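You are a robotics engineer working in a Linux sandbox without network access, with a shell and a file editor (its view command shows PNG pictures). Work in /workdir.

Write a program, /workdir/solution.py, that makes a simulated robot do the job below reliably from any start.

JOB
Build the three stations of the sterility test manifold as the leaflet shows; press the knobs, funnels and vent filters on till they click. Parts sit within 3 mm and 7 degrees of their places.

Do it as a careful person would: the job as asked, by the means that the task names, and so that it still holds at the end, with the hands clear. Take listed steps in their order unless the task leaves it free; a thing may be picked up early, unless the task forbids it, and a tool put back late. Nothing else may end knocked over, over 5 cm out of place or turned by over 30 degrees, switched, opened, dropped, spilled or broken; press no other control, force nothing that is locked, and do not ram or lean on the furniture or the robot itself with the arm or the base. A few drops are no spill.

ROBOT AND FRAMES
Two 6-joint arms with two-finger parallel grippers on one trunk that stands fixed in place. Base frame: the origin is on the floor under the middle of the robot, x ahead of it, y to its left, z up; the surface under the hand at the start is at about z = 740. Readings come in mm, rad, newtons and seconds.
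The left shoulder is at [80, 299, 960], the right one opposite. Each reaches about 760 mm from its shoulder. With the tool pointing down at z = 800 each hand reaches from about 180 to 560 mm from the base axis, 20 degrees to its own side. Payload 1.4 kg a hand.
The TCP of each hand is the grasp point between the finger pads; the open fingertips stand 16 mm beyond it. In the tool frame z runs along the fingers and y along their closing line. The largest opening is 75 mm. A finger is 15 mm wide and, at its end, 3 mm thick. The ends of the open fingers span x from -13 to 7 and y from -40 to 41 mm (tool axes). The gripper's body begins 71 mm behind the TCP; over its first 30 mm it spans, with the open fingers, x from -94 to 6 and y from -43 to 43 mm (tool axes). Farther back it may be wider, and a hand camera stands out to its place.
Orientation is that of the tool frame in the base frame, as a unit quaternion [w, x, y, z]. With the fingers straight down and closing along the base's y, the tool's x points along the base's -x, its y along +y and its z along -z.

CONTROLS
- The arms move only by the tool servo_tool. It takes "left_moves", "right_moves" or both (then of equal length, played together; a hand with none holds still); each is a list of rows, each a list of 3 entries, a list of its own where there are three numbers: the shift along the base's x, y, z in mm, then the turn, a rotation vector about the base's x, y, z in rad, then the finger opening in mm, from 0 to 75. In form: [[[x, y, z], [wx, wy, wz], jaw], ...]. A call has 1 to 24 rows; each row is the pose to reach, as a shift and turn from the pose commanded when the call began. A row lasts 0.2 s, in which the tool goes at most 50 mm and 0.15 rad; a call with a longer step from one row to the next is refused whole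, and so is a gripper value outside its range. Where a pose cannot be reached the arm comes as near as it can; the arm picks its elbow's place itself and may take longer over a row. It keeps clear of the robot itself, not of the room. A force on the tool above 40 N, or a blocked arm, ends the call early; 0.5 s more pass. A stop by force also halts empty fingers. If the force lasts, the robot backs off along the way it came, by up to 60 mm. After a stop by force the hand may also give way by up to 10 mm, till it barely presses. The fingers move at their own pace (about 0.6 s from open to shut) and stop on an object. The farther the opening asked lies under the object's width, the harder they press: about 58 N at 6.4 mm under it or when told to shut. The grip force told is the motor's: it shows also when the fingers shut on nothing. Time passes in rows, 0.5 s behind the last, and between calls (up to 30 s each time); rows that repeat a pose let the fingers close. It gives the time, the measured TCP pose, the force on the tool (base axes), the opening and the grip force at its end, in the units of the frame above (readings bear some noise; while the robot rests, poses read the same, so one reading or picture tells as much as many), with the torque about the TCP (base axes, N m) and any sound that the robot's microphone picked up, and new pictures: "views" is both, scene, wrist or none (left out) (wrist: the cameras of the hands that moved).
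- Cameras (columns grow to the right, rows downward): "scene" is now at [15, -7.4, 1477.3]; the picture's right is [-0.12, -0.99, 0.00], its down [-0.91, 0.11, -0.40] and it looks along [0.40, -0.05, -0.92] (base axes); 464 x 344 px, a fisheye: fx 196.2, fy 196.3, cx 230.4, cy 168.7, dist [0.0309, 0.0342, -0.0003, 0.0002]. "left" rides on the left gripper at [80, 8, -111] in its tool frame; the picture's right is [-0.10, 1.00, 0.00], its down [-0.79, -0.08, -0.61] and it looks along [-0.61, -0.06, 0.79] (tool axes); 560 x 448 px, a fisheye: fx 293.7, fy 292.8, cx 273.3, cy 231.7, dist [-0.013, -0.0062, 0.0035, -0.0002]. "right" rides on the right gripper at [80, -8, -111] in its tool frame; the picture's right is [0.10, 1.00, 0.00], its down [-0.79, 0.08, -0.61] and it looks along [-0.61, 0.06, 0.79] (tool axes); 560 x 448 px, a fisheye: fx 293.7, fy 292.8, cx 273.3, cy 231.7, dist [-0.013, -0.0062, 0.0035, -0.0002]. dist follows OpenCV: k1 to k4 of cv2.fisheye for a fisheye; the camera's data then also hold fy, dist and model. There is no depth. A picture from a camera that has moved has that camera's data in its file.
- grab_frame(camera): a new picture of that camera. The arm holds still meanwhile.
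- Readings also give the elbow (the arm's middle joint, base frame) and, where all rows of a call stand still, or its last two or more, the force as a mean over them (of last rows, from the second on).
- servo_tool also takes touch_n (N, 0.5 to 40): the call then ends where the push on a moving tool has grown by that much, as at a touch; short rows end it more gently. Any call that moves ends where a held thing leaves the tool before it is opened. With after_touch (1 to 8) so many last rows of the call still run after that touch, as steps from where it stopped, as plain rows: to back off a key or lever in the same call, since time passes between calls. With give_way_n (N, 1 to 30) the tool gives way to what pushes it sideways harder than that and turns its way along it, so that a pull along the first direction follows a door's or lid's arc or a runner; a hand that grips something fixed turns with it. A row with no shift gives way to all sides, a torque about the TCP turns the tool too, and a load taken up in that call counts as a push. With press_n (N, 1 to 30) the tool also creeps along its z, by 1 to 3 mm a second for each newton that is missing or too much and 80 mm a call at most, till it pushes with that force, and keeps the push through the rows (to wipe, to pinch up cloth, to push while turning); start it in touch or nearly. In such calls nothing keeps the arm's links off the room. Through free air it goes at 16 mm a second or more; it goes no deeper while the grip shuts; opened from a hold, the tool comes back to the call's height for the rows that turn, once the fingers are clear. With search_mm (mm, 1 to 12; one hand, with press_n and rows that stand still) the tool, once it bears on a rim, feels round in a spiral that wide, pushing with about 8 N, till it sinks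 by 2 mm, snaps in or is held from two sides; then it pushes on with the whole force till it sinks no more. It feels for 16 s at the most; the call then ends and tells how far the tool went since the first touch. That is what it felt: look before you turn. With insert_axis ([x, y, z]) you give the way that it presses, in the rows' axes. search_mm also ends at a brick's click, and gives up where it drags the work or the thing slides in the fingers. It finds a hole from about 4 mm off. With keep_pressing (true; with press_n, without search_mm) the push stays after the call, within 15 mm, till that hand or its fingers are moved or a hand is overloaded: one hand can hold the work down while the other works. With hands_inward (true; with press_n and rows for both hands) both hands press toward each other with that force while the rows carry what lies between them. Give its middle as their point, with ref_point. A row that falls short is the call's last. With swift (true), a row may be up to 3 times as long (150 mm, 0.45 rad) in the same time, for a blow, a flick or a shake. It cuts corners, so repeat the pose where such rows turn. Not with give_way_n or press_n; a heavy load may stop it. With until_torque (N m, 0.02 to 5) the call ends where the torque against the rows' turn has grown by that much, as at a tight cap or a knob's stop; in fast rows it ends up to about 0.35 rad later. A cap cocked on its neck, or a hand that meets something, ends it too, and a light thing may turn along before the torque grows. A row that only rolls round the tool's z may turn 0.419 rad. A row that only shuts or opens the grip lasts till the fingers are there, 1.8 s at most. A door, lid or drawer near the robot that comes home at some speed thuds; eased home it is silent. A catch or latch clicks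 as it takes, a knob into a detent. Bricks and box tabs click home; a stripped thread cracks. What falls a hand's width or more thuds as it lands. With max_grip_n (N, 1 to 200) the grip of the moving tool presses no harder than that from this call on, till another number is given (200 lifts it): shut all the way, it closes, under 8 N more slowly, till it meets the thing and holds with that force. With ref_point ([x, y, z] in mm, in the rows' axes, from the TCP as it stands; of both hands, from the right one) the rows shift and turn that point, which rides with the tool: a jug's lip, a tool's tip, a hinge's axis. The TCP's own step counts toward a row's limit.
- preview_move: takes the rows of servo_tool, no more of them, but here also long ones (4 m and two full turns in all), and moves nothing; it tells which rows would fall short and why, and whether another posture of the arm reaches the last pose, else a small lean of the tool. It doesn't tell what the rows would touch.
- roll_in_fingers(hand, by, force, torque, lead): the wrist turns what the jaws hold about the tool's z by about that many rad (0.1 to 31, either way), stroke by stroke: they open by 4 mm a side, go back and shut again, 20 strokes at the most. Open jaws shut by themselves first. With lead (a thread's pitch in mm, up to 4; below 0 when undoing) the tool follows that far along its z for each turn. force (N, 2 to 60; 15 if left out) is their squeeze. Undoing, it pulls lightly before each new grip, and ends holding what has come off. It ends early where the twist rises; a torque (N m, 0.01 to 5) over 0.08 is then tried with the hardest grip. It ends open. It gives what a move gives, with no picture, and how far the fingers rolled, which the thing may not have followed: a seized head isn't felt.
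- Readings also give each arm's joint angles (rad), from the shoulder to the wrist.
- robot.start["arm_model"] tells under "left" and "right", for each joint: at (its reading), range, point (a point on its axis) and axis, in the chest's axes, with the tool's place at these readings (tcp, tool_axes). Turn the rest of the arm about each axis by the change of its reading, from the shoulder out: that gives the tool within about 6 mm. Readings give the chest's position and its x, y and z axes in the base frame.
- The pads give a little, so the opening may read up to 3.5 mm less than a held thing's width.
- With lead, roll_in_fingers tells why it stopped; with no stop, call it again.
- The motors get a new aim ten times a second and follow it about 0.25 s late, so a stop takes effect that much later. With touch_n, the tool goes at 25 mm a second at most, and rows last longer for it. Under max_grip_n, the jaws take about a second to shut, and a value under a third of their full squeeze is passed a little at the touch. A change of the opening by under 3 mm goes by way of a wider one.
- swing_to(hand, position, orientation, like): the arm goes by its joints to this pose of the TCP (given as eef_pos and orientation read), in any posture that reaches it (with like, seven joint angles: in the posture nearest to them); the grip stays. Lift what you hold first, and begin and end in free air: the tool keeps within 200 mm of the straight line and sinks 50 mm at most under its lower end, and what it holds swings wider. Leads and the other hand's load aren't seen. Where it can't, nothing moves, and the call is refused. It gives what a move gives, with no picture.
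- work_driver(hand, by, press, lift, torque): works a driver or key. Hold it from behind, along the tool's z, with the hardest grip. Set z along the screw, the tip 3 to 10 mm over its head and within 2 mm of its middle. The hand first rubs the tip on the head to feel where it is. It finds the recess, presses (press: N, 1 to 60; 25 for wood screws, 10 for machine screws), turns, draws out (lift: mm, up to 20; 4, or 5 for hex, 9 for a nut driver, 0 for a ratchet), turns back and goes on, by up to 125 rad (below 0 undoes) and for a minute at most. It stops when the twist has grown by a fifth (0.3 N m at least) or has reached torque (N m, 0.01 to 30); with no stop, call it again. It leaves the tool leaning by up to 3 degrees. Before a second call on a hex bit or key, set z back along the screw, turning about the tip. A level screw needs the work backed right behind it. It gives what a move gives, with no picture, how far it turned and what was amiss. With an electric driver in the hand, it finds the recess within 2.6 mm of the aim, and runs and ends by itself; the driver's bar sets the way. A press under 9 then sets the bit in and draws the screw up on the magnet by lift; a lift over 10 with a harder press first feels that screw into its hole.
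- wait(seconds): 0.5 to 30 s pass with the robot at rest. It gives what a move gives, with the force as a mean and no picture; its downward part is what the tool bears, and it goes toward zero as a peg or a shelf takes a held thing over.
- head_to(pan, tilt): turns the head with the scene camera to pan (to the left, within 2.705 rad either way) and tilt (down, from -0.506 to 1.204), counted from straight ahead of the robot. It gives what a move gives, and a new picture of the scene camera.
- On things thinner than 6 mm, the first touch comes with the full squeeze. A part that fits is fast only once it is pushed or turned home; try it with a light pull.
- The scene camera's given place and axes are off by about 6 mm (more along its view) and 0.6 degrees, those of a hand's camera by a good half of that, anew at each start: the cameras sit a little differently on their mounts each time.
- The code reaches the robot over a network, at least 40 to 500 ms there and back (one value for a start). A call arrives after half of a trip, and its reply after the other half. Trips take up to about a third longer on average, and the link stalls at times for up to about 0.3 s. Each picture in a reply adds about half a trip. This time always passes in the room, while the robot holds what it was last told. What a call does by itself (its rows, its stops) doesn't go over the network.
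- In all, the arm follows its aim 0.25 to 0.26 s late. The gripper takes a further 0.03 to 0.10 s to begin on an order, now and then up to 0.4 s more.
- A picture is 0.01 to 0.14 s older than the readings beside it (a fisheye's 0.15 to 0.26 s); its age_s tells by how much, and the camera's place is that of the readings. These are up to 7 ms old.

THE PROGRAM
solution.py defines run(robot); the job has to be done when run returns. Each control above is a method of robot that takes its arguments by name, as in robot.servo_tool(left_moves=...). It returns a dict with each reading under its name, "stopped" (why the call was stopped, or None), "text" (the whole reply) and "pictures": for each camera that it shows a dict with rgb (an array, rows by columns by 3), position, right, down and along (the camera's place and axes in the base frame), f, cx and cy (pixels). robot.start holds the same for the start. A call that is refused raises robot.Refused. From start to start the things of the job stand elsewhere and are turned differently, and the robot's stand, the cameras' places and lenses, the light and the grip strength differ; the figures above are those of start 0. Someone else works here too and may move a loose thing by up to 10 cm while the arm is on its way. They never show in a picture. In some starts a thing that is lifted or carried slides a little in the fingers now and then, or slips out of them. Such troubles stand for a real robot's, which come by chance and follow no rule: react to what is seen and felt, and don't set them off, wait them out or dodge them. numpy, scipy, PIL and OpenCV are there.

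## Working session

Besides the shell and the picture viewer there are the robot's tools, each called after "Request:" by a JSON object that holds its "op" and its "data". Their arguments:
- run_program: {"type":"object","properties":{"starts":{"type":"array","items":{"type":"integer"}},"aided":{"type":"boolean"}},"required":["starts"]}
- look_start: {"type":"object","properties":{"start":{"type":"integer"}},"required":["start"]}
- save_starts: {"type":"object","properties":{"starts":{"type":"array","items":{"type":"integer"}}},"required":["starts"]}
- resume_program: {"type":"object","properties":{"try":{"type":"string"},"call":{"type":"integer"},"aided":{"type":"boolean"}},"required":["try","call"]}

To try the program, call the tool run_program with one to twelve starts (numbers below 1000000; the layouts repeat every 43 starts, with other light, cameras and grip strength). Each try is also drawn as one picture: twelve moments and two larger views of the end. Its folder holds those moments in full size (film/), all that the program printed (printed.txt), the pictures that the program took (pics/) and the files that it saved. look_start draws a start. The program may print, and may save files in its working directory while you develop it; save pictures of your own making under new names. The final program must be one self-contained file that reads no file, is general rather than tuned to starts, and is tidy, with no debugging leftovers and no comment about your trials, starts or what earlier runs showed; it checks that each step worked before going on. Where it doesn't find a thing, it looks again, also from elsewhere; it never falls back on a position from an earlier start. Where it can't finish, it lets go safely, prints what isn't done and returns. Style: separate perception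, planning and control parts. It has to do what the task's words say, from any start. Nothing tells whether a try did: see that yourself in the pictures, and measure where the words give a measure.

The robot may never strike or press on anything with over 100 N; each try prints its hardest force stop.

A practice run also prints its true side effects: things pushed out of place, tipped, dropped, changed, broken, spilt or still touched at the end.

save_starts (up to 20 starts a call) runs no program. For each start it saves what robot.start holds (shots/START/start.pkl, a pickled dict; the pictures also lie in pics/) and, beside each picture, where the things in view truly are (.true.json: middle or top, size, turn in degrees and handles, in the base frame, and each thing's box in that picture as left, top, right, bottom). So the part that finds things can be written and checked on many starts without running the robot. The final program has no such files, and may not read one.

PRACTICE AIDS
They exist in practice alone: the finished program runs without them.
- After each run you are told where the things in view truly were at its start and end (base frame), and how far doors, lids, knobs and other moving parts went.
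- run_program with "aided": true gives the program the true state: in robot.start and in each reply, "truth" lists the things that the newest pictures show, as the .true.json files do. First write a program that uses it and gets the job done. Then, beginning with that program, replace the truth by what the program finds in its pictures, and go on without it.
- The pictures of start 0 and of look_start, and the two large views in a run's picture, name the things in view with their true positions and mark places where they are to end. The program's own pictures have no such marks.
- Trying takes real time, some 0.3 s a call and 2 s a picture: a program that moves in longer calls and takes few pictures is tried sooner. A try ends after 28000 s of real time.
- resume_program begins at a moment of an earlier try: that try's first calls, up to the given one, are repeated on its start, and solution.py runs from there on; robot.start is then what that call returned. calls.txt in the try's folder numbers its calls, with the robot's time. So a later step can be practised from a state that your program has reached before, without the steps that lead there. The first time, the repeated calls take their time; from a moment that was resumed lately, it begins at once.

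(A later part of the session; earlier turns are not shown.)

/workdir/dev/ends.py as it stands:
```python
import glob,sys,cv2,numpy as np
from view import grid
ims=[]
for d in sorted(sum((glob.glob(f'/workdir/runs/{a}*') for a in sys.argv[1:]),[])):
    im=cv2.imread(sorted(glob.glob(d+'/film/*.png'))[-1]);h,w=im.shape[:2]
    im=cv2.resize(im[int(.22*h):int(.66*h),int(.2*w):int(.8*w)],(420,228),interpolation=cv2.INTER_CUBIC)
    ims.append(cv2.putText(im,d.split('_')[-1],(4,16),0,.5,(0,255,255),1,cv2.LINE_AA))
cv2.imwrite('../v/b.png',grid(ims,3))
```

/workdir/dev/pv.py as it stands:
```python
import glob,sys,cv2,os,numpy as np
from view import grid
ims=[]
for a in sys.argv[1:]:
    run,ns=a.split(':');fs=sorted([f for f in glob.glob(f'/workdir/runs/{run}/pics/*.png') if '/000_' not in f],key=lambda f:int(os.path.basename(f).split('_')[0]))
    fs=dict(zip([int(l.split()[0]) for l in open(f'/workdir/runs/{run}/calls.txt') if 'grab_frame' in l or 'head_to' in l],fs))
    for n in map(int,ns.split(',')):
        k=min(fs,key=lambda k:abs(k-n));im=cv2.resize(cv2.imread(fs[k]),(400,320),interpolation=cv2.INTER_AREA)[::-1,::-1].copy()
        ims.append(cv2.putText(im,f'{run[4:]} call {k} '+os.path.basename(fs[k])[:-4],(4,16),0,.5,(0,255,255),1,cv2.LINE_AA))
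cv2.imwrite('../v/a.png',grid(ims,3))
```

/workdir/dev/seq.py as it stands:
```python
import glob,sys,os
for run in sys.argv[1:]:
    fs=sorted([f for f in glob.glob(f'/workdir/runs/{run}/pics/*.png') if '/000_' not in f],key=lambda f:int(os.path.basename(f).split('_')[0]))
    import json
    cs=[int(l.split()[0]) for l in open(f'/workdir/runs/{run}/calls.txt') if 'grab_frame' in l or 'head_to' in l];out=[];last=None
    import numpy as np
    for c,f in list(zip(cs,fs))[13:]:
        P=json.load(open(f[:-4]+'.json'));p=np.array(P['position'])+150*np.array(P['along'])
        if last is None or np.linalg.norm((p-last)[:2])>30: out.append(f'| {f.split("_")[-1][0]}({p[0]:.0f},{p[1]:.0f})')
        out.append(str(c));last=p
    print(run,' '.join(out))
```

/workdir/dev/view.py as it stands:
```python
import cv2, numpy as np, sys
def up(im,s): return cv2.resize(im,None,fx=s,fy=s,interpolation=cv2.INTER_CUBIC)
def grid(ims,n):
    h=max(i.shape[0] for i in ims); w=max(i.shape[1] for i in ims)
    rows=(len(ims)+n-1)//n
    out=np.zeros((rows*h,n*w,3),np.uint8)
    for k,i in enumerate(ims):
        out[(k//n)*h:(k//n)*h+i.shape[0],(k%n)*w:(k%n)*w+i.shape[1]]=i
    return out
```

Request:
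{"op": "run_program", "data": {"starts": [258,259,260,261,262,263,264,265,266,267,268,269]}}

```text
start 258: the program ran to its end; ended at 1387 s after 797 calls; force stops 0; side effects: none; picture: runs/031_start258/film.png
truly, at the start (base frame, mm): filter manifold middle [462.0, 12.0, 766.0], turned 81.0 degrees; filter base middle [289.0, 250.0, 764.0], turned 24.0 degrees; membrane disc middle [330.0, 122.0, 747.0], turned -177.0 degrees; funnel lid middle [256.0, -85.0, 752.0], turned 94.0 degrees; filter base middle [249.0, 398.0, 758.0], turned -163.0 degrees; membrane disc middle [551.0, 263.0, 750.0], turned -40.0 degrees; funnel lid middle [589.0, -279.0, 752.0], turned 76.0 degrees; filter base middle [527.0, 191.0, 765.0], turned -84.0 degrees; membrane disc middle [586.0, 337.0, 747.0], turned 16.0 degrees; funnel lid middle [328.0, -232.0, 758.0], turned -134.0 degrees; valve knob middle [355.0, 337.0, 761.0], turned -54.0 degrees; filter funnel middle [402.0, -413.0, 778.0], turned 78.0 degrees; vent filter middle [272.0, -402.0, 752.0], turned -69.0 degrees; valve knob middle [334.0, -56.0, 755.0], turned -35.0 degrees; filter funnel middle [472.0, -321.0, 780.0], turned 95.0 degrees; vent filter middle [245.0, 7.0, 752.0], turned -57.0 degrees
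truly, at the end (base frame, mm): filter manifold middle [462.0, 12.0, 766.0], turned 81.0 degrees; filter base middle [453.0, 14.0, 791.0], turned -63.0 degrees; funnel lid middle [439.0, -71.0, 875.0], turned 54.0 degrees; filter base middle [439.0, -71.0, 791.0], turned 61.0 degrees; funnel lid middle [453.0, 14.0, 875.0], turned 132.0 degrees; filter base middle [465.0, 98.0, 791.0], turned -108.0 degrees; funnel lid middle [465.0, 97.0, 875.0], turned -102.0 degrees; valve knob middle [510.0, 4.0, 787.0], turned -144.0 degrees; filter funnel middle [453.0, 14.0, 835.0], turned 158.0 degrees; vent filter middle [453.0, 14.0, 891.0], turned -77.0 degrees; filter funnel middle [439.0, -71.0, 835.0], turned 135.0 degrees; vent filter middle [439.0, -71.0, 891.0], turned -96.0 degrees; filter funnel middle [465.0, 98.0, 835.0], turned -124.0 degrees; vent filter middle [465.0, 97.0, 891.0], turned 16.0 degrees; filter base board middle [410.0, 280.0, 753.0], turned -90.0 degrees; filter funnel board middle [410.0, -280.0, 747.0], turned -90.0 degrees
things have moved round the valve knob
things have moved round the valve knob
the valve knob does not go into its seat
the valve knob does not go into its seat

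start 259: the program ran to its end; ended at 993 s after 599 calls; force stops 0; side effects: none; picture: runs/031_start259/film.png
truly, at the start (base frame, mm): filter manifold middle [507.0, -50.0, 766.0], turned 90.0 degrees; filter base middle [593.0, 359.0, 758.0], turned -171.0 degrees; membrane disc middle [290.0, 229.0, 747.0], turned 148.0 degrees; funnel lid middle [322.0, -178.0, 752.0], turned 78.0 degrees; filter base middle [449.0, 125.0, 764.0], turned -175.0 degrees; membrane disc middle [512.0, 409.0, 747.0], turned -164.0 degrees; funnel lid middle [296.0, -61.0, 752.0], turned -84.0 degrees; filter base middle [383.0, 400.0, 757.0], turned 65.0 degrees; membrane disc middle [415.0, 261.0, 753.0], turned 88.0 degrees; funnel lid middle [291.0, -386.0, 752.0], turned 174.0 degrees; valve knob middle [280.0, 104.0, 755.0], turned -39.0 degrees; filter funnel middle [635.0, -443.0, 774.0], turned 123.0 degrees; vent filter middle [304.0, -299.0, 752.0], turned -21.0 degrees; valve knob middle [335.0, 29.0, 755.0], turned 111.0 degrees; filter funnel middle [494.0, -344.0, 780.0], turned 28.0 degrees; vent filter middle [450.0, -265.0, 758.0], turned 35.0 degrees
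truly, at the end (base frame, mm): filter manifold middle [507.0, -50.0, 766.0], turned 90.0 degrees; filter base middle [497.0, -135.0, 791.0], turned 109.0 degrees; funnel lid middle [497.0, 35.0, 875.0], turned 109.0 degrees; filter base middle [497.0, 36.0, 791.0], turned -175.0 degrees; funnel lid middle [496.0, -135.0, 875.0], turned -116.0 degrees; filter base middle [497.0, -50.0, 791.0], turned -50.0 degrees; funnel lid middle [497.0, -50.0, 875.0], turned -107.0 degrees; valve knob middle [555.0, -50.0, 787.0], turned -86.0 degrees; filter funnel middle [497.0, 36.0, 835.0], turned -165.0 degrees; vent filter middle [497.0, 35.0, 891.0], turned -62.0 degrees; valve knob middle [555.0, -135.0, 787.0], turned 79.0 degrees; filter funnel middle [497.0, -50.0, 835.0], turned 75.0 degrees; vent filter middle [497.0, -50.0, 891.0], turned 52.0 degrees; valve knob middle [556.0, 35.0, 787.0], turned 117.0 degrees; filter funnel middle [497.0, -135.0, 835.0], turned -134.0 degrees; vent filter middle [496.0, -135.0, 891.0], turned -131.0 degrees
the vent filter does not go into its seat

start 260: the program ran to its end; ended at 1235 s after 627 calls; force stops 0; side effects: none; picture: runs/031_start260/film.png
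truly, at the start (base frame, mm): filter manifold middle [510.0, 9.0, 766.0], turned -84.0 degrees; filter base middle [358.0, 254.0, 764.0], turned -87.0 degrees; membrane disc middle [419.0, 444.0, 747.0], turned -130.0 degrees; funnel lid middle [552.0, -273.0, 758.0], turned 121.0 degrees; filter base middle [651.0, 287.0, 758.0], turned -37.0 degrees; membrane disc middle [288.0, 298.0, 747.0], turned 167.0 degrees; funnel lid middle [652.0, -475.0, 752.0], turned -151.0 degrees; filter base middle [511.0, 208.0, 765.0], turned 80.0 degrees; membrane disc middle [338.0, 94.0, 747.0], turned -7.0 degrees; funnel lid middle [404.0, -329.0, 758.0], turned 105.0 degrees; valve knob middle [692.0, 396.0, 755.0], turned 55.0 degrees; filter funnel middle [342.0, -13.0, 774.0], turned 127.0 degrees; vent filter middle [300.0, -290.0, 752.0], turned -141.0 degrees; valve knob middle [358.0, 327.0, 761.0], turned -46.0 degrees; filter funnel middle [640.0, -337.0, 774.0], turned -85.0 degrees; vent filter middle [509.0, -173.0, 758.0], turned -48.0 degrees
truly, at the end (base frame, mm): filter manifold middle [510.0, 9.0, 766.0], turned -84.0 degrees; filter base middle [528.0, -74.0, 791.0], turned -135.0 degrees; funnel lid middle [528.0, -74.0, 875.0], turned 138.0 degrees; filter base middle [520.0, 10.0, 791.0], turned -68.0 degrees; funnel lid middle [512.0, 95.0, 875.0], turned -95.0 degrees; filter base middle [511.0, 95.0, 791.0], turned 73.0 degrees; funnel lid middle [520.0, 10.0, 875.0], turned 130.0 degrees; valve knob middle [471.0, -80.0, 787.0], turned -8.0 degrees; filter funnel middle [511.0, 95.0, 835.0], turned 151.0 degrees; vent filter middle [512.0, 95.0, 891.0], turned -102.0 degrees; valve knob middle [453.0, 89.0, 787.0], turned -87.0 degrees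; filter funnel middle [520.0, 10.0, 835.0], turned -29.0 degrees; vent filter middle [520.0, 10.0, 891.0], turned -17.0 degrees; valve knob middle [462.0, 4.0, 787.0], turned 80.0 degrees; filter funnel middle [528.0, -74.0, 835.0], turned -10.0 degrees; vent filter middle [528.0, -74.0, 891.0], turned 122.0 degrees
the filter base is not home
things have moved round the filter base

start 261: the program ran to its end; ended at 1060 s after 608 calls; force stops 0; side effects: none; picture: runs/031_start261/film.png
truly, at the start (base frame, mm): filter manifold middle [397.0, -51.0, 766.0], turned -81.0 degrees; filter base middle [215.0, 410.0, 758.0], turned 123.0 degrees; membrane disc middle [188.0, 293.0, 747.0], turned -49.0 degrees; funnel lid middle [279.0, -372.0, 758.0], turned 62.0 degrees; filter base middle [401.0, 222.0, 764.0], turned -16.0 degrees; membrane disc middle [273.0, 90.0, 747.0], turned 95.0 degrees; funnel lid middle [360.0, -330.0, 758.0], turned -90.0 degrees; filter base middle [431.0, 400.0, 758.0], turned -118.0 degrees; membrane disc middle [195.0, -26.0, 747.0], turned -137.0 degrees; funnel lid middle [323.0, -532.0, 752.0], turned 131.0 degrees; valve knob middle [259.0, 276.0, 761.0], turned 41.0 degrees; filter funnel middle [267.0, -144.0, 774.0], turned -177.0 degrees; vent filter middle [263.0, 6.0, 752.0], turned -19.0 degrees; valve knob middle [195.0, 199.0, 755.0], turned -71.0 degrees; filter funnel middle [500.0, -325.0, 778.0], turned -113.0 degrees; vent filter middle [463.0, -495.0, 752.0], turned 60.0 degrees
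truly, at the end (base frame, mm): filter manifold middle [397.0, -51.0, 766.0], turned -81.0 degrees; filter base middle [421.0, -132.0, 791.0], turned -36.0 degrees; funnel lid middle [393.0, 35.0, 875.0], turned 166.0 degrees; filter base middle [393.0, 35.0, 791.0], turned -40.0 degrees; funnel lid middle [407.0, -49.0, 875.0], turned -58.0 degrees; filter base middle [407.0, -49.0, 791.0], turned 154.0 degrees; funnel lid middle [422.0, -132.0, 875.0], turned -165.0 degrees; valve knob middle [336.0, 26.0, 787.0], turned 25.0 degrees; filter funnel middle [393.0, 35.0, 835.0], turned -154.0 degrees; vent filter middle [393.0, 35.0, 891.0], turned 12.0 degrees; valve knob middle [350.0, -58.0, 787.0], turned -175.0 degrees; filter funnel middle [407.0, -49.0, 835.0], turned -57.0 degrees; vent filter middle [422.0, -132.0, 891.0], turned 131.0 degrees; valve knob middle [364.0, -142.0, 787.0], turned 71.0 degrees; filter funnel middle [421.0, -132.0, 835.0], turned 107.0 degrees; vent filter middle [407.0, -49.0, 891.0], turned 9.0 degrees

start 262: the program ran to its end; ended at 992 s after 587 calls; force stops 0; side effects: none; picture: runs/031_start262/film.png
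truly, at the start (base frame, mm): filter manifold middle [401.0, -40.0, 766.0], turned -94.0 degrees; filter base middle [502.0, 449.0, 758.0], turned -80.0 degrees; membrane disc middle [335.0, 199.0, 753.0], turned -92.0 degrees; funnel lid middle [369.0, -526.0, 752.0], turned -152.0 degrees; filter base middle [515.0, 274.0, 764.0], turned -73.0 degrees; membrane disc middle [430.0, 399.0, 747.0], turned -159.0 degrees; funnel lid middle [275.0, -111.0, 752.0], turned -168.0 degrees; filter base middle [256.0, 141.0, 758.0], turned -88.0 degrees; membrane disc middle [241.0, 265.0, 747.0], turned 162.0 degrees; funnel lid middle [530.0, -311.0, 758.0], turned -90.0 degrees; valve knob middle [620.0, 204.0, 752.0], turned 86.0 degrees; filter funnel middle [244.0, -230.0, 774.0], turned 64.0 degrees; vent filter middle [388.0, -282.0, 758.0], turned -114.0 degrees; valve knob middle [286.0, 9.0, 755.0], turned -11.0 degrees; filter funnel middle [263.0, -317.0, 777.0], turned 163.0 degrees; vent filter middle [387.0, -200.0, 751.0], turned 100.0 degrees
truly, at the end (base frame, mm): filter manifold middle [401.0, -40.0, 766.0], turned -94.0 degrees; filter base middle [416.0, 44.0, 791.0], turned -136.0 degrees; funnel lid middle [410.0, -40.0, 875.0], turned -71.0 degrees; filter base middle [411.0, -41.0, 791.0], turned -42.0 degrees; funnel lid middle [416.0, 44.0, 875.0], turned -144.0 degrees; filter base middle [405.0, -126.0, 791.0], turned -136.0 degrees; funnel lid middle [405.0, -126.0, 875.0], turned -66.0 degrees; valve knob middle [353.0, -37.0, 787.0], turned 173.0 degrees; filter funnel middle [411.0, -41.0, 835.0], turned 49.0 degrees; vent filter middle [405.0, -126.0, 891.0], turned -105.0 degrees; valve knob middle [347.0, -122.0, 787.0],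 turned -34.0 degrees; filter funnel middle [416.0, 44.0, 835.0], turned -77.0 degrees; vent filter middle [416.0, 44.0, 891.0], turned 101.0 degrees; valve knob middle [358.0, 47.0, 787.0], turned 89.0 degrees; filter funnel middle [405.0, -126.0, 835.0], turned -160.0 degrees; vent filter middle [410.0, -40.0, 891.0], turned 1.0 degrees

start 263: the program ran to its end; ended at 917 s after 556 calls; force stops 0; side effects: none; picture: runs/031_start263/film.png
truly, at the start (base frame, mm): filter manifold middle [431.0, 42.0, 766.0], turned -86.0 degrees; filter base middle [545.0, 434.0, 758.0], turned -69.0 degrees; membrane disc middle [313.0, 498.0, 747.0], turned -118.0 degrees; funnel lid middle [452.0, -324.0, 758.0], turned -21.0 degrees; filter base middle [386.0, 229.0, 764.0], turned 61.0 degrees; membrane disc middle [242.0, 435.0, 747.0], turned 108.0 degrees; funnel lid middle [443.0, -409.0, 752.0], turned -112.0 degrees; filter base middle [391.0, 395.0, 764.0], turned 81.0 degrees; membrane disc middle [303.0, 157.0, 747.0], turned 132.0 degrees; funnel lid middle [512.0, -241.0, 758.0], turned 167.0 degrees; valve knob middle [365.0, 298.0, 761.0], turned 90.0 degrees; filter funnel middle [324.0, -397.0, 774.0], turned 86.0 degrees; vent filter middle [264.0, -282.0, 752.0], turned 131.0 degrees; valve knob middle [318.0, 41.0, 755.0], turned 125.0 degrees; filter funnel middle [298.0, -35.0, 774.0], turned -147.0 degrees; vent filter middle [526.0, -164.0, 758.0], turned -64.0 degrees
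truly, at the end (base frame, mm): filter manifold middle [431.0, 42.0, 766.0], turned -86.0 degrees; filter base middle [447.0, -43.0, 791.0], turned -126.0 degrees; funnel lid middle [446.0, -42.0, 875.0], turned 19.0 degrees; filter base middle [435.0, 127.0, 791.0], turned 45.0 degrees; funnel lid middle [435.0, 127.0, 875.0], turned -49.0 degrees; filter base middle [441.0, 42.0, 791.0], turned 32.0 degrees; funnel lid middle [441.0, 42.0, 875.0], turned -153.0 degrees; valve knob middle [377.0, 123.0, 787.0], turned 74.0 degrees; filter funnel middle [447.0, -43.0, 835.0], turned 142.0 degrees; vent filter middle [435.0, 127.0, 891.0], turned -143.0 degrees; valve knob middle [389.0, -46.0, 787.0], turned 117.0 degrees; filter funnel middle [435.0, 127.0, 835.0], turned -116.0 degrees; vent filter middle [446.0, -42.0, 891.0], turned -55.0 degrees; valve knob middle [383.0, 38.0, 787.0], turned -166.0 degrees; filter funnel middle [441.0, 42.0, 835.0], turned 91.0 degrees; vent filter middle [441.0, 42.0, 891.0], turned 89.0 degrees

start 264: the program ran to its end; ended at 1170 s after 650 calls; force stops 0; side effects: none; picture: runs/031_start264/film.png
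truly, at the start (base frame, mm): filter manifold middle [417.0, -56.0, 766.0], turned -82.0 degrees; filter base middle [509.0, 354.0, 758.0], turned 117.0 degrees; membrane disc middle [261.0, 363.0, 750.0], turned 96.0 degrees; funnel lid middle [317.0, -251.0, 759.0], turned 122.0 degrees; filter base middle [464.0, 259.0, 765.0], turned -77.0 degrees; membrane disc middle [492.0, 122.0, 751.0], turned 114.0 degrees; funnel lid middle [408.0, -374.0, 758.0], turned 1.0 degrees; filter base middle [382.0, 379.0, 757.0], turned 164.0 degrees; membrane disc middle [285.0, -24.0, 747.0], turned 19.0 degrees; funnel lid middle [417.0, -509.0, 752.0], turned 132.0 degrees; valve knob middle [558.0, 247.0, 755.0], turned -125.0 degrees; filter funnel middle [196.0, -290.0, 774.0], turned -138.0 degrees; vent filter middle [201.0, -394.0, 752.0], turned -97.0 degrees; valve knob middle [196.0, 150.0, 755.0], turned 169.0 degrees; filter funnel middle [209.0, -470.0, 774.0], turned -15.0 degrees; vent filter middle [267.0, -166.0, 752.0], turned -177.0 degrees
truly, at the end (base frame, mm): filter manifold middle [417.0, -56.0, 766.0], turned -82.0 degrees; filter base middle [415.0, 29.0, 791.0], turned 66.0 degrees; membrane disc middle [414.0, 30.0, 811.0], turned -11.0 degrees; funnel lid middle [429.0, -55.0, 875.0], turned 139.0 degrees; filter base middle [428.0, -55.0, 791.0], turned -169.0 degrees; membrane disc middle [428.0, -55.0, 811.0], turned 103.0 degrees; funnel lid middle [439.0, -139.0, 875.0], turned 40.0 degrees; filter base middle [439.0, -139.0, 791.0], turned 90.0 degrees; membrane disc middle [440.0, -140.0, 811.0], turned -11.0 degrees; funnel lid middle [415.0, 29.0, 875.0], turned -155.0 degrees; valve knob middle [382.0, -147.0, 787.0], turned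 -16.0 degrees; filter funnel middle [415.0, 29.0, 835.0], turned 119.0 degrees; vent filter middle [429.0, -55.0, 891.0], turned 86.0 degrees; valve knob middle [358.0, 21.0, 787.0], turned 82.0 degrees; filter funnel middle [428.0, -55.0, 835.0], turned 105.0 degrees; vent filter middle [439.0, -139.0, 891.0], turned 144.0 degrees
things have moved round the valve knob
the filter funnel does not go into its seat

start 265: the program ran to its end; ended at 1112 s after 671 calls; force stops 0; side effects: none; picture: runs/031_start265/film.png
truly, at the start (base frame, mm): filter manifold middle [459.0, -87.0, 766.0], turned 36.0 degrees; filter base middle [700.0, 312.0, 758.0], turned 75.0 degrees; membrane disc middle [361.0, 372.0, 747.0], turned -148.0 degrees; funnel lid middle [478.0, -256.0, 758.0], turned -8.0 degrees; filter base middle [524.0, 257.0, 764.0], turned -112.0 degrees; membrane disc middle [481.0, 139.0, 753.0], turned 16.0 degrees; funnel lid middle [505.0, -409.0, 758.0], turned -77.0 degrees; filter base middle [619.0, 91.0, 765.0], turned 13.0 degrees; membrane disc middle [379.0, 266.0, 752.0], turned 25.0 degrees; funnel lid middle [494.0, -551.0, 752.0], turned 137.0 degrees; valve knob middle [659.0, 221.0, 755.0], turned -29.0 degrees; filter funnel middle [355.0, -452.0, 777.0], turned 74.0 degrees; vent filter middle [692.0, -494.0, 752.0], turned 42.0 degrees; valve knob middle [344.0, 93.0, 755.0], turned -168.0 degrees; filter funnel middle [646.0, -275.0, 778.0], turned 178.0 degrees; vent filter middle [612.0, -604.0, 752.0], turned 77.0 degrees
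truly, at the end (base frame, mm): filter manifold middle [459.0, -87.0, 766.0], turned 36.0 degrees; filter base middle [453.0, -79.0, 791.0], turned 41.0 degrees; membrane disc middle [385.0, -130.0, 811.0], turned 140.0 degrees; funnel lid middle [522.0, -28.0, 875.0], turned -31.0 degrees; filter base middle [384.0, -129.0, 791.0], turned -160.0 degrees; membrane disc middle [453.0, -80.0, 811.0], turned -8.0 degrees; funnel lid middle [384.0, -129.0, 875.0], turned -30.0 degrees; filter base middle [521.0, -28.0, 791.0], turned -12.0 degrees; membrane disc middle [521.0, -29.0, 811.0], turned 71.0 degrees; funnel lid middle [453.0, -79.0, 875.0], turned -167.0 degrees; valve knob middle [487.0, -126.0, 787.0], turned -68.0 degrees; filter funnel middle [384.0, -129.0, 835.0], turned 130.0 degrees; vent filter middle [522.0, -28.0, 891.0], turned 59.0 degrees; valve knob middle [419.0, -176.0, 787.0], turned 168.0 degrees; filter funnel middle [521.0, -28.0, 835.0], turned -173.0 degrees; vent filter middle [453.0, -79.0, 891.0], turned 133.0 degrees
the fingers do not get round the valve knob
things have moved round the valve knob

start 266: the program ran to its end; ended at 988 s after 523 calls; force stops 0; side effects: none; picture: runs/031_start266/film.png
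truly, at the start (base frame, mm): filter manifold middle [305.0, 11.0, 766.0], turned 18.0 degrees; filter base middle [494.0, 407.0, 758.0], turned 172.0 degrees; membrane disc middle [252.0, 268.0, 753.0], turned 26.0 degrees; funnel lid middle [309.0, -259.0, 759.0], turned -150.0 degrees; filter base middle [414.0, 282.0, 765.0], turned -55.0 degrees; membrane disc middle [307.0, 465.0, 747.0], turned 43.0 degrees; funnel lid middle [196.0, -218.0, 752.0], turned -97.0 degrees; filter base middle [497.0, 7.0, 758.0], turned 174.0 degrees; membrane disc middle [331.0, 285.0, 753.0], turned 21.0 degrees; funnel lid middle [405.0, -312.0, 758.0], turned 60.0 degrees; valve knob middle [392.0, 142.0, 755.0], turned -60.0 degrees; filter funnel middle [474.0, -200.0, 780.0], turned -63.0 degrees; vent filter middle [446.0, -418.0, 751.0], turned -5.0 degrees; valve knob middle [501.0, 114.0, 755.0], turned -43.0 degrees; filter funnel middle [203.0, -307.0, 774.0], turned -56.0 degrees; valve knob middle [509.0, 304.0, 755.0], turned -88.0 degrees
truly, at the end (base frame, mm): filter manifold middle [305.0, 11.0, 766.0], turned 18.0 degrees; filter base middle [383.0, 46.0, 791.0], turned 100.0 degrees; membrane disc middle [222.0, -7.0, 811.0], turned -70.0 degrees; funnel lid middle [302.0, 20.0, 875.0], turned -133.0 degrees; filter base middle [302.0, 20.0, 791.0], turned -111.0 degrees; membrane disc middle [302.0, 20.0, 811.0], turned -69.0 degrees; funnel lid middle [384.0, 46.0, 875.0], turned 159.0 degrees; filter base middle [221.0, -6.0, 791.0], turned -66.0 degrees; membrane disc middle [384.0, 46.0, 811.0], turned -19.0 degrees; funnel lid middle [221.0, -6.0, 875.0], turned 132.0 degrees; valve knob middle [239.0, -62.0, 787.0], turned -45.0 degrees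; filter funnel middle [302.0, 20.0, 835.0], turned -23.0 degrees; vent filter middle [384.0, 46.0, 891.0], turned 161.0 degrees; filter funnel middle [383.0, 46.0, 835.0], turned -152.0 degrees; vent filter middle [302.0, 20.0, 891.0], turned 158.0 degrees; valve knob middle [401.0, -9.0, 787.0], turned -136.0 degrees

start 267: the program ran to its end; ended at 961 s after 561 calls; force stops 0; side effects: none; picture: runs/031_start267/film.png
truly, at the start (base frame, mm): filter manifold middle [437.0, 11.0, 766.0], turned -85.0 degrees; filter base middle [324.0, 331.0, 764.0], turned 73.0 degrees; membrane disc middle [563.0, 436.0, 747.0], turned -56.0 degrees; funnel lid middle [401.0, -275.0, 758.0], turned 162.0 degrees; filter base middle [614.0, 261.0, 758.0], turned 101.0 degrees; membrane disc middle [298.0, 206.0, 753.0], turned -136.0 degrees; funnel lid middle [459.0, -467.0, 752.0], turned 73.0 degrees; filter base middle [384.0, 195.0, 764.0], turned 76.0 degrees; membrane disc middle [312.0, 92.0, 747.0], turned 92.0 degrees; funnel lid middle [293.0, -96.0, 752.0], turned -96.0 degrees; valve knob middle [234.0, 134.0, 755.0], turned -104.0 degrees; filter funnel middle [526.0, -164.0, 778.0], turned -179.0 degrees; vent filter middle [303.0, -6.0, 752.0], turned 7.0 degrees; valve knob middle [411.0, 295.0, 761.0], turned 89.0 degrees; filter funnel middle [585.0, -298.0, 774.0], turned -159.0 degrees; vent filter middle [258.0, 23.0, 752.0], turned 179.0 degrees
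truly, at the end (base frame, mm): filter manifold middle [437.0, 11.0, 766.0], turned -85.0 degrees; filter base middle [447.0, 12.0, 791.0], turned -23.0 degrees; funnel lid middle [455.0, -72.0, 875.0], turned -174.0 degrees; filter base middle [455.0, -73.0, 791.0], turned 100.0 degrees; funnel lid middle [446.0, 12.0, 875.0], turned 137.0 degrees; filter base middle [439.0, 97.0, 791.0], turned 68.0 degrees; funnel lid middle [438.0, 97.0, 875.0], turned -65.0 degrees; valve knob middle [397.0, -78.0, 787.0], turned -142.0 degrees; filter funnel middle [455.0, -73.0, 835.0], turned -179.0 degrees; vent filter middle [455.0, -72.0, 891.0], turned -8.0 degrees; valve knob middle [381.0, 91.0, 787.0], turned 57.0 degrees; filter funnel middle [439.0, 97.0, 835.0], turned -103.0 degrees; vent filter middle [438.0, 97.0, 891.0], turned -141.0 degrees; valve knob middle [389.0, 7.0, 787.0], turned -178.0 degrees; filter funnel middle [447.0, 12.0, 835.0], turned 69.0 degrees; vent filter middle [446.0, 12.0, 891.0], turned 34.0 degrees

start 268: the program ran to its end; ended at 851 s after 525 calls; force stops 0; side effects: none; picture: runs/031_start268/film.png
truly, at the start (base frame, mm): filter manifold middle [474.0, -44.0, 766.0], turned -94.0 degrees; filter base middle [248.0, 235.0, 758.0], turned -6.0 degrees; membrane disc middle [374.0, 434.0, 747.0], turned 129.0 degrees; funnel lid middle [422.0, -419.0, 758.0], turned -24.0 degrees; filter base middle [442.0, 227.0, 764.0], turned 162.0 degrees; membrane disc middle [282.0, 118.0, 752.0], turned -75.0 degrees; funnel lid middle [420.0, -337.0, 758.0], turned -10.0 degrees; filter base middle [357.0, 234.0, 764.0], turned -174.0 degrees; membrane disc middle [623.0, 350.0, 747.0], turned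 83.0 degrees; funnel lid middle [254.0, -337.0, 752.0], turned -37.0 degrees; valve knob middle [473.0, 389.0, 755.0], turned 117.0 degrees; filter funnel middle [403.0, -230.0, 780.0], turned -130.0 degrees; vent filter middle [401.0, -530.0, 752.0], turned 49.0 degrees; valve knob middle [408.0, 134.0, 761.0], turned 80.0 degrees; filter funnel middle [516.0, -448.0, 779.0], turned -178.0 degrees; vent filter middle [293.0, -61.0, 752.0], turned -170.0 degrees
truly, at the end (base frame, mm): filter manifold middle [474.0, -44.0, 766.0], turned -94.0 degrees; filter base middle [478.0, -129.0, 791.0], turned -62.0 degrees; membrane disc middle [490.0, 40.0, 811.0], turned 81.0 degrees; funnel lid middle [478.0, -129.0, 875.0], turned 24.0 degrees; filter base middle [484.0, -44.0, 791.0], turned 131.0 degrees; membrane disc middle [479.0, -129.0, 811.0], turned -123.0 degrees; funnel lid middle [485.0, -44.0, 875.0], turned 29.0 degrees; filter base middle [490.0, 41.0, 791.0], turned 171.0 degrees; membrane disc middle [485.0, -45.0, 811.0], turned 43.0 degrees; funnel lid middle [490.0, 41.0, 875.0], turned 81.0 degrees; valve knob middle [426.0, -40.0, 787.0], turned 54.0 degrees; filter funnel middle [478.0, -129.0, 835.0], turned -123.0 degrees; vent filter middle [478.0, -129.0, 891.0], turned 121.0 degrees; valve knob middle [432.0, 44.0, 787.0], turned 71.0 degrees; filter funnel middle [484.0, -44.0, 835.0], turned -106.0 degrees; vent filter middle [485.0, -44.0, 891.0], turned 174.0 degrees

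start 269: the program ran to its end; ended at 859 s after 557 calls; force stops 0; side effects: none; picture: runs/031_start269/film.png
truly, at the start (base frame, mm): filter manifold middle [492.0, -4.0, 766.0], turned 119.0 degrees; filter base middle [573.0, 387.0, 765.0], turned -178.0 degrees; membrane disc middle [422.0, 289.0, 753.0], turned 95.0 degrees; funnel lid middle [423.0, -206.0, 758.0], turned 107.0 degrees; filter base middle [355.0, 183.0, 764.0], turned -7.0 degrees; membrane disc middle [358.0, 479.0, 747.0], turned 140.0 degrees; funnel lid middle [328.0, -255.0, 757.0], turned -179.0 degrees; filter base middle [651.0, 300.0, 758.0], turned -120.0 degrees; membrane disc middle [332.0, 403.0, 751.0], turned 68.0 degrees; funnel lid middle [628.0, -392.0, 752.0], turned 73.0 degrees; valve knob middle [287.0, 299.0, 755.0], turned -76.0 degrees; filter funnel middle [634.0, -259.0, 774.0], turned 175.0 degrees; vent filter middle [531.0, -290.0, 758.0], turned -6.0 degrees; valve knob middle [397.0, 419.0, 755.0], turned 174.0 degrees; filter funnel middle [458.0, -388.0, 780.0], turned 15.0 degrees; vent filter middle [333.0, 64.0, 752.0], turned 146.0 degrees
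truly, at the end (base frame, mm): filter manifold middle [492.0, -4.0, 766.0], turned 118.0 degrees; filter base middle [484.0, -9.0, 791.0], turned 150.0 degrees; funnel lid middle [525.0, -82.0, 875.0], turned 116.0 degrees; filter base middle [443.0, 66.0, 791.0], turned -23.0 degrees; funnel lid middle [443.0, 65.0, 875.0], turned -123.0 degrees; filter base middle [524.0, -83.0, 791.0], turned -135.0 degrees; funnel lid middle [484.0, -9.0, 875.0], turned 121.0 degrees; filter funnel middle [484.0, -9.0, 835.0], turned -160.0 degrees; vent filter middle [525.0, -82.0, 891.0], turned 18.0 degrees; filter funnel middle [524.0, -83.0, 835.0], turned 48.0 degrees; vent filter middle [484.0, -9.0, 891.0], turned 115.0 degrees; valve knob middle [494.0, 94.0, 787.0], turned -12.0 degrees; filter funnel middle [443.0, 66.0, 835.0], turned -95.0 degrees; vent filter middle [443.0, 65.0, 891.0], turned 36.0 degrees; filter base board middle [460.0, 280.0, 753.0], turned -90.0 degrees; filter funnel board middle [460.0, -280.0, 747.0], turned -90.0 degrees
```

```bash
cd /workdir/dev; python3 ends.py 031; python3 mem.py 031_start25 031_start26[012379]; python3 seq.py 031_start258 031_start260 | cut -c1-900;  python3 seq.py 031_start259 | rev | cut -c1-330 | rev; python3 seq.py 031_start264 | cut -c480-900
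```

```text
031_start258 | r(344,-47) 32 35 | r(509,-80) 43 46 49 56 | l(437,377) 59 62 | l(536,87) 70 73 76 83 | l(365,331) 85 | l(386,292) 88 | s(88,-0) 90 | l(271,514) 92 | l(276,178) 94 | l(426,145) 96 | l(454,252) 98 | l(436,471) 101 | l(447,441) 103 | r(277,-436) 106 | r(277,-110) 108 | r(425,-76) 110 | r(456,-179) 112 | r(436,-394) 115 | r(448,-366) 117 | l(413,249) 120 123 | l(423,470) 132 | l(405,496) 142 145 | l(518,-1) 155 158 161 165 168 171 174 178 181 184 187 191 194 197 200 204 208 211 214 218 221 224 227 231 234 237 240 244 247 250 253 | l(266,78) 258 | s(88,-0) 267 | l(285,437) 269 | l(284,104) 271 | l(436,70) 273 | l(465,177) 275 | l(449,396) 278 | l(459,365) 280 | r(287,-510) 283 | r(287,-185) 285 | r(436,-151) 287 | r(465,-255) 289 | r(449,-469) 292 | r(459,-440) 294 | l(290,500) 297 | l(507,495) 299 | l(591,260) 301 | l(514,25) 303 | l(316,6) 305 | l(271,248) 307 | r(291,-568) 3
031_start260 | l(367,329) 33 36 | l(467,100) 45 48 51 58 | l(301,358) 60 63 | l(477,13) 72 75 78 85 | l(700,393) 87 90 98 | l(488,-77) 107 110 113 117 123 | l(524,204) 125 128 | l(524,103) 136 139 142 149 | l(370,253) 151 154 | l(536,18) 163 166 169 176 178 181 183 185 188 195 | r(539,-76) 203 206 209 216 | l(670,282) 219 222 229 236 | l(534,15) 244 247 250 253 256 259 266 | r(350,99) 270 273 | r(542,-77) 281 284 287 294 | l(431,440) 297 300 | l(527,101) 309 312 315 322 | l(288,288) 324 327 | l(535,16) 336 339 342 349 | l(354,-12) 351 354 | l(525,98) 362 365 368 375 | r(410,-477) 378 381 388 | r(542,-80) 397 400 403 406 409 412 419 | r(656,-333) 421 424 | r(531,8) 433 436 439 446 | r(565,-268) 448 451 | r(546,-80) 460 463 466 473 | r(416,-325) 475 478 485 | r(536,6) 494 497 500 507 | r(668,-472) 509 512 | r(526,91) 522 524 527 534 | r(569,-477) 537 540 | r(546,-79) 548 551 554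 558 563 | 
| l(509,111) 312 315 | l(439,-64) 323 326 329 336 | r(280,-395) 340 343 | r(452,-140) 352 355 358 365 | r(214,-496) 368 371 | r(439,-49) 380 383 385 388 391 394 401 | r(222,-262) 403 406 | r(398,40) 415 418 421 424 427 429 432 435 437 440 443 446 | r(430,6) 453 456 459 462 465 468 479 | r(422,-377) 481 484 | r(453,-140) 492 495 498 505 | r(328,-244) 507 510 517 | r(441,-51) 525 528 531 538 | r(427,-521) 540 543 | r(42bash: rev: command not found
bash: rev: command not found
Exception ignored on flushing sys.stdout:
BrokenPipeError: [Errno 32] Broken pipe
```

View /workdir/v/b.png

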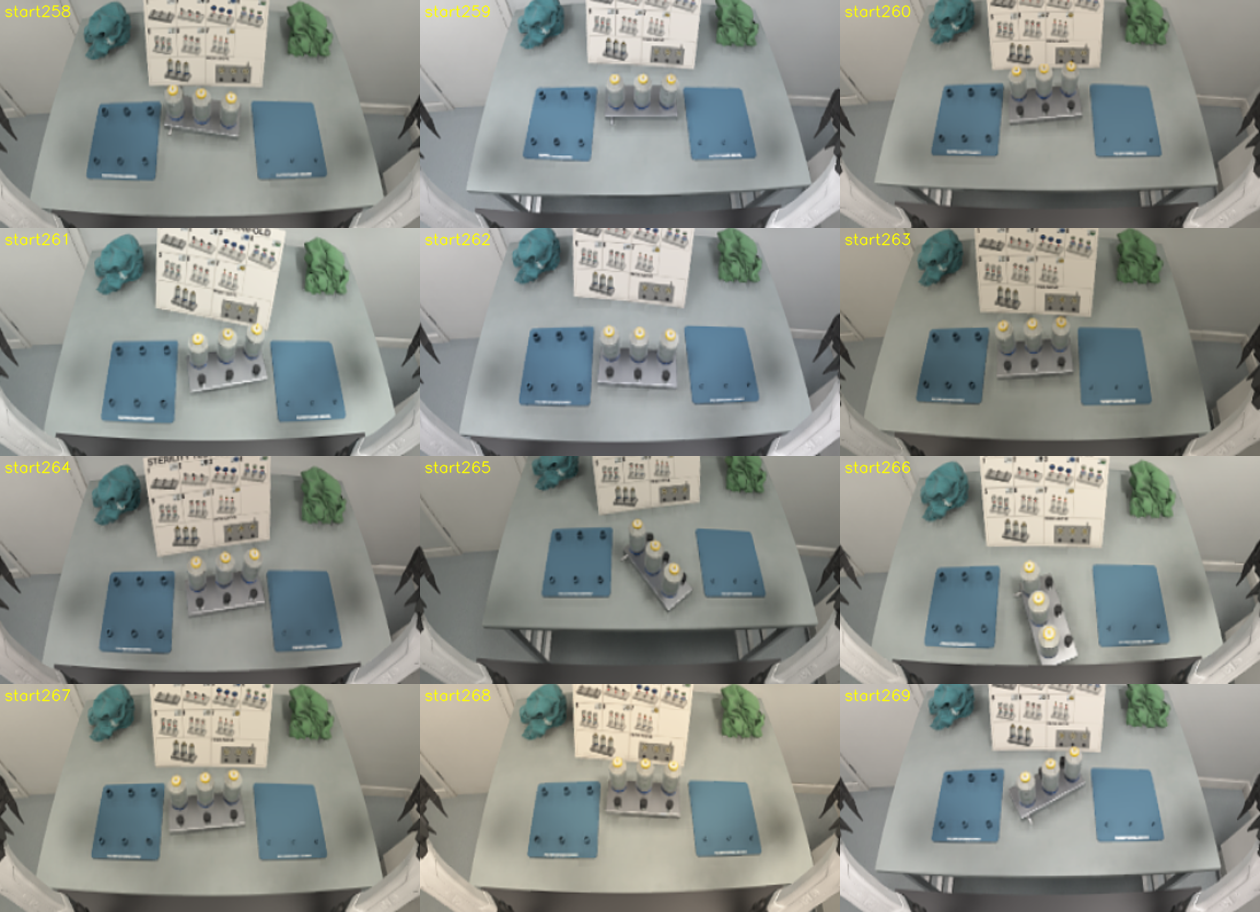

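View /workdir/v/a.png

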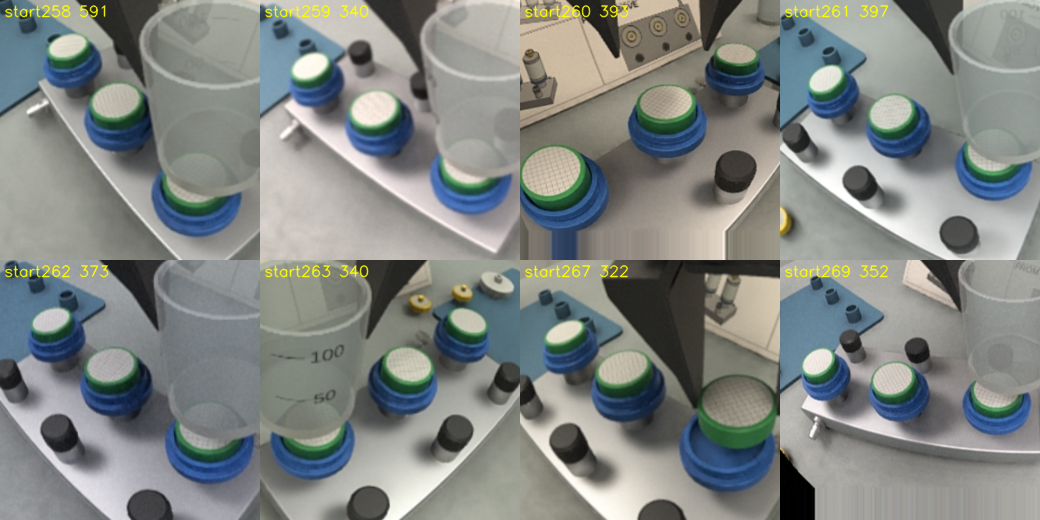

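```bash
cd /workdir/dev; python3 seq.py 031_start259 | tail -c 330; python3 pv.py 031_start258:85,161,165 031_start260:169,176,185 031_start264:406,421,453
```

```text
402 405 412 | l(332,-184) 416 419 | l(514,37) 427 430 433 440 | r(300,-397) 443 446 | r(509,-49) 455 458 461 468 | r(562,-447) 470 473 | r(509,-136) 482 485 488 492 498 | r(460,-262) 500 503 | r(509,-49) 511 514 517 524 | r(305,-295) 526 529 | r(507,40) 539 542 544 548 551 554 556 560 563 566 568 571 574 576 580 584 587 590 597
```

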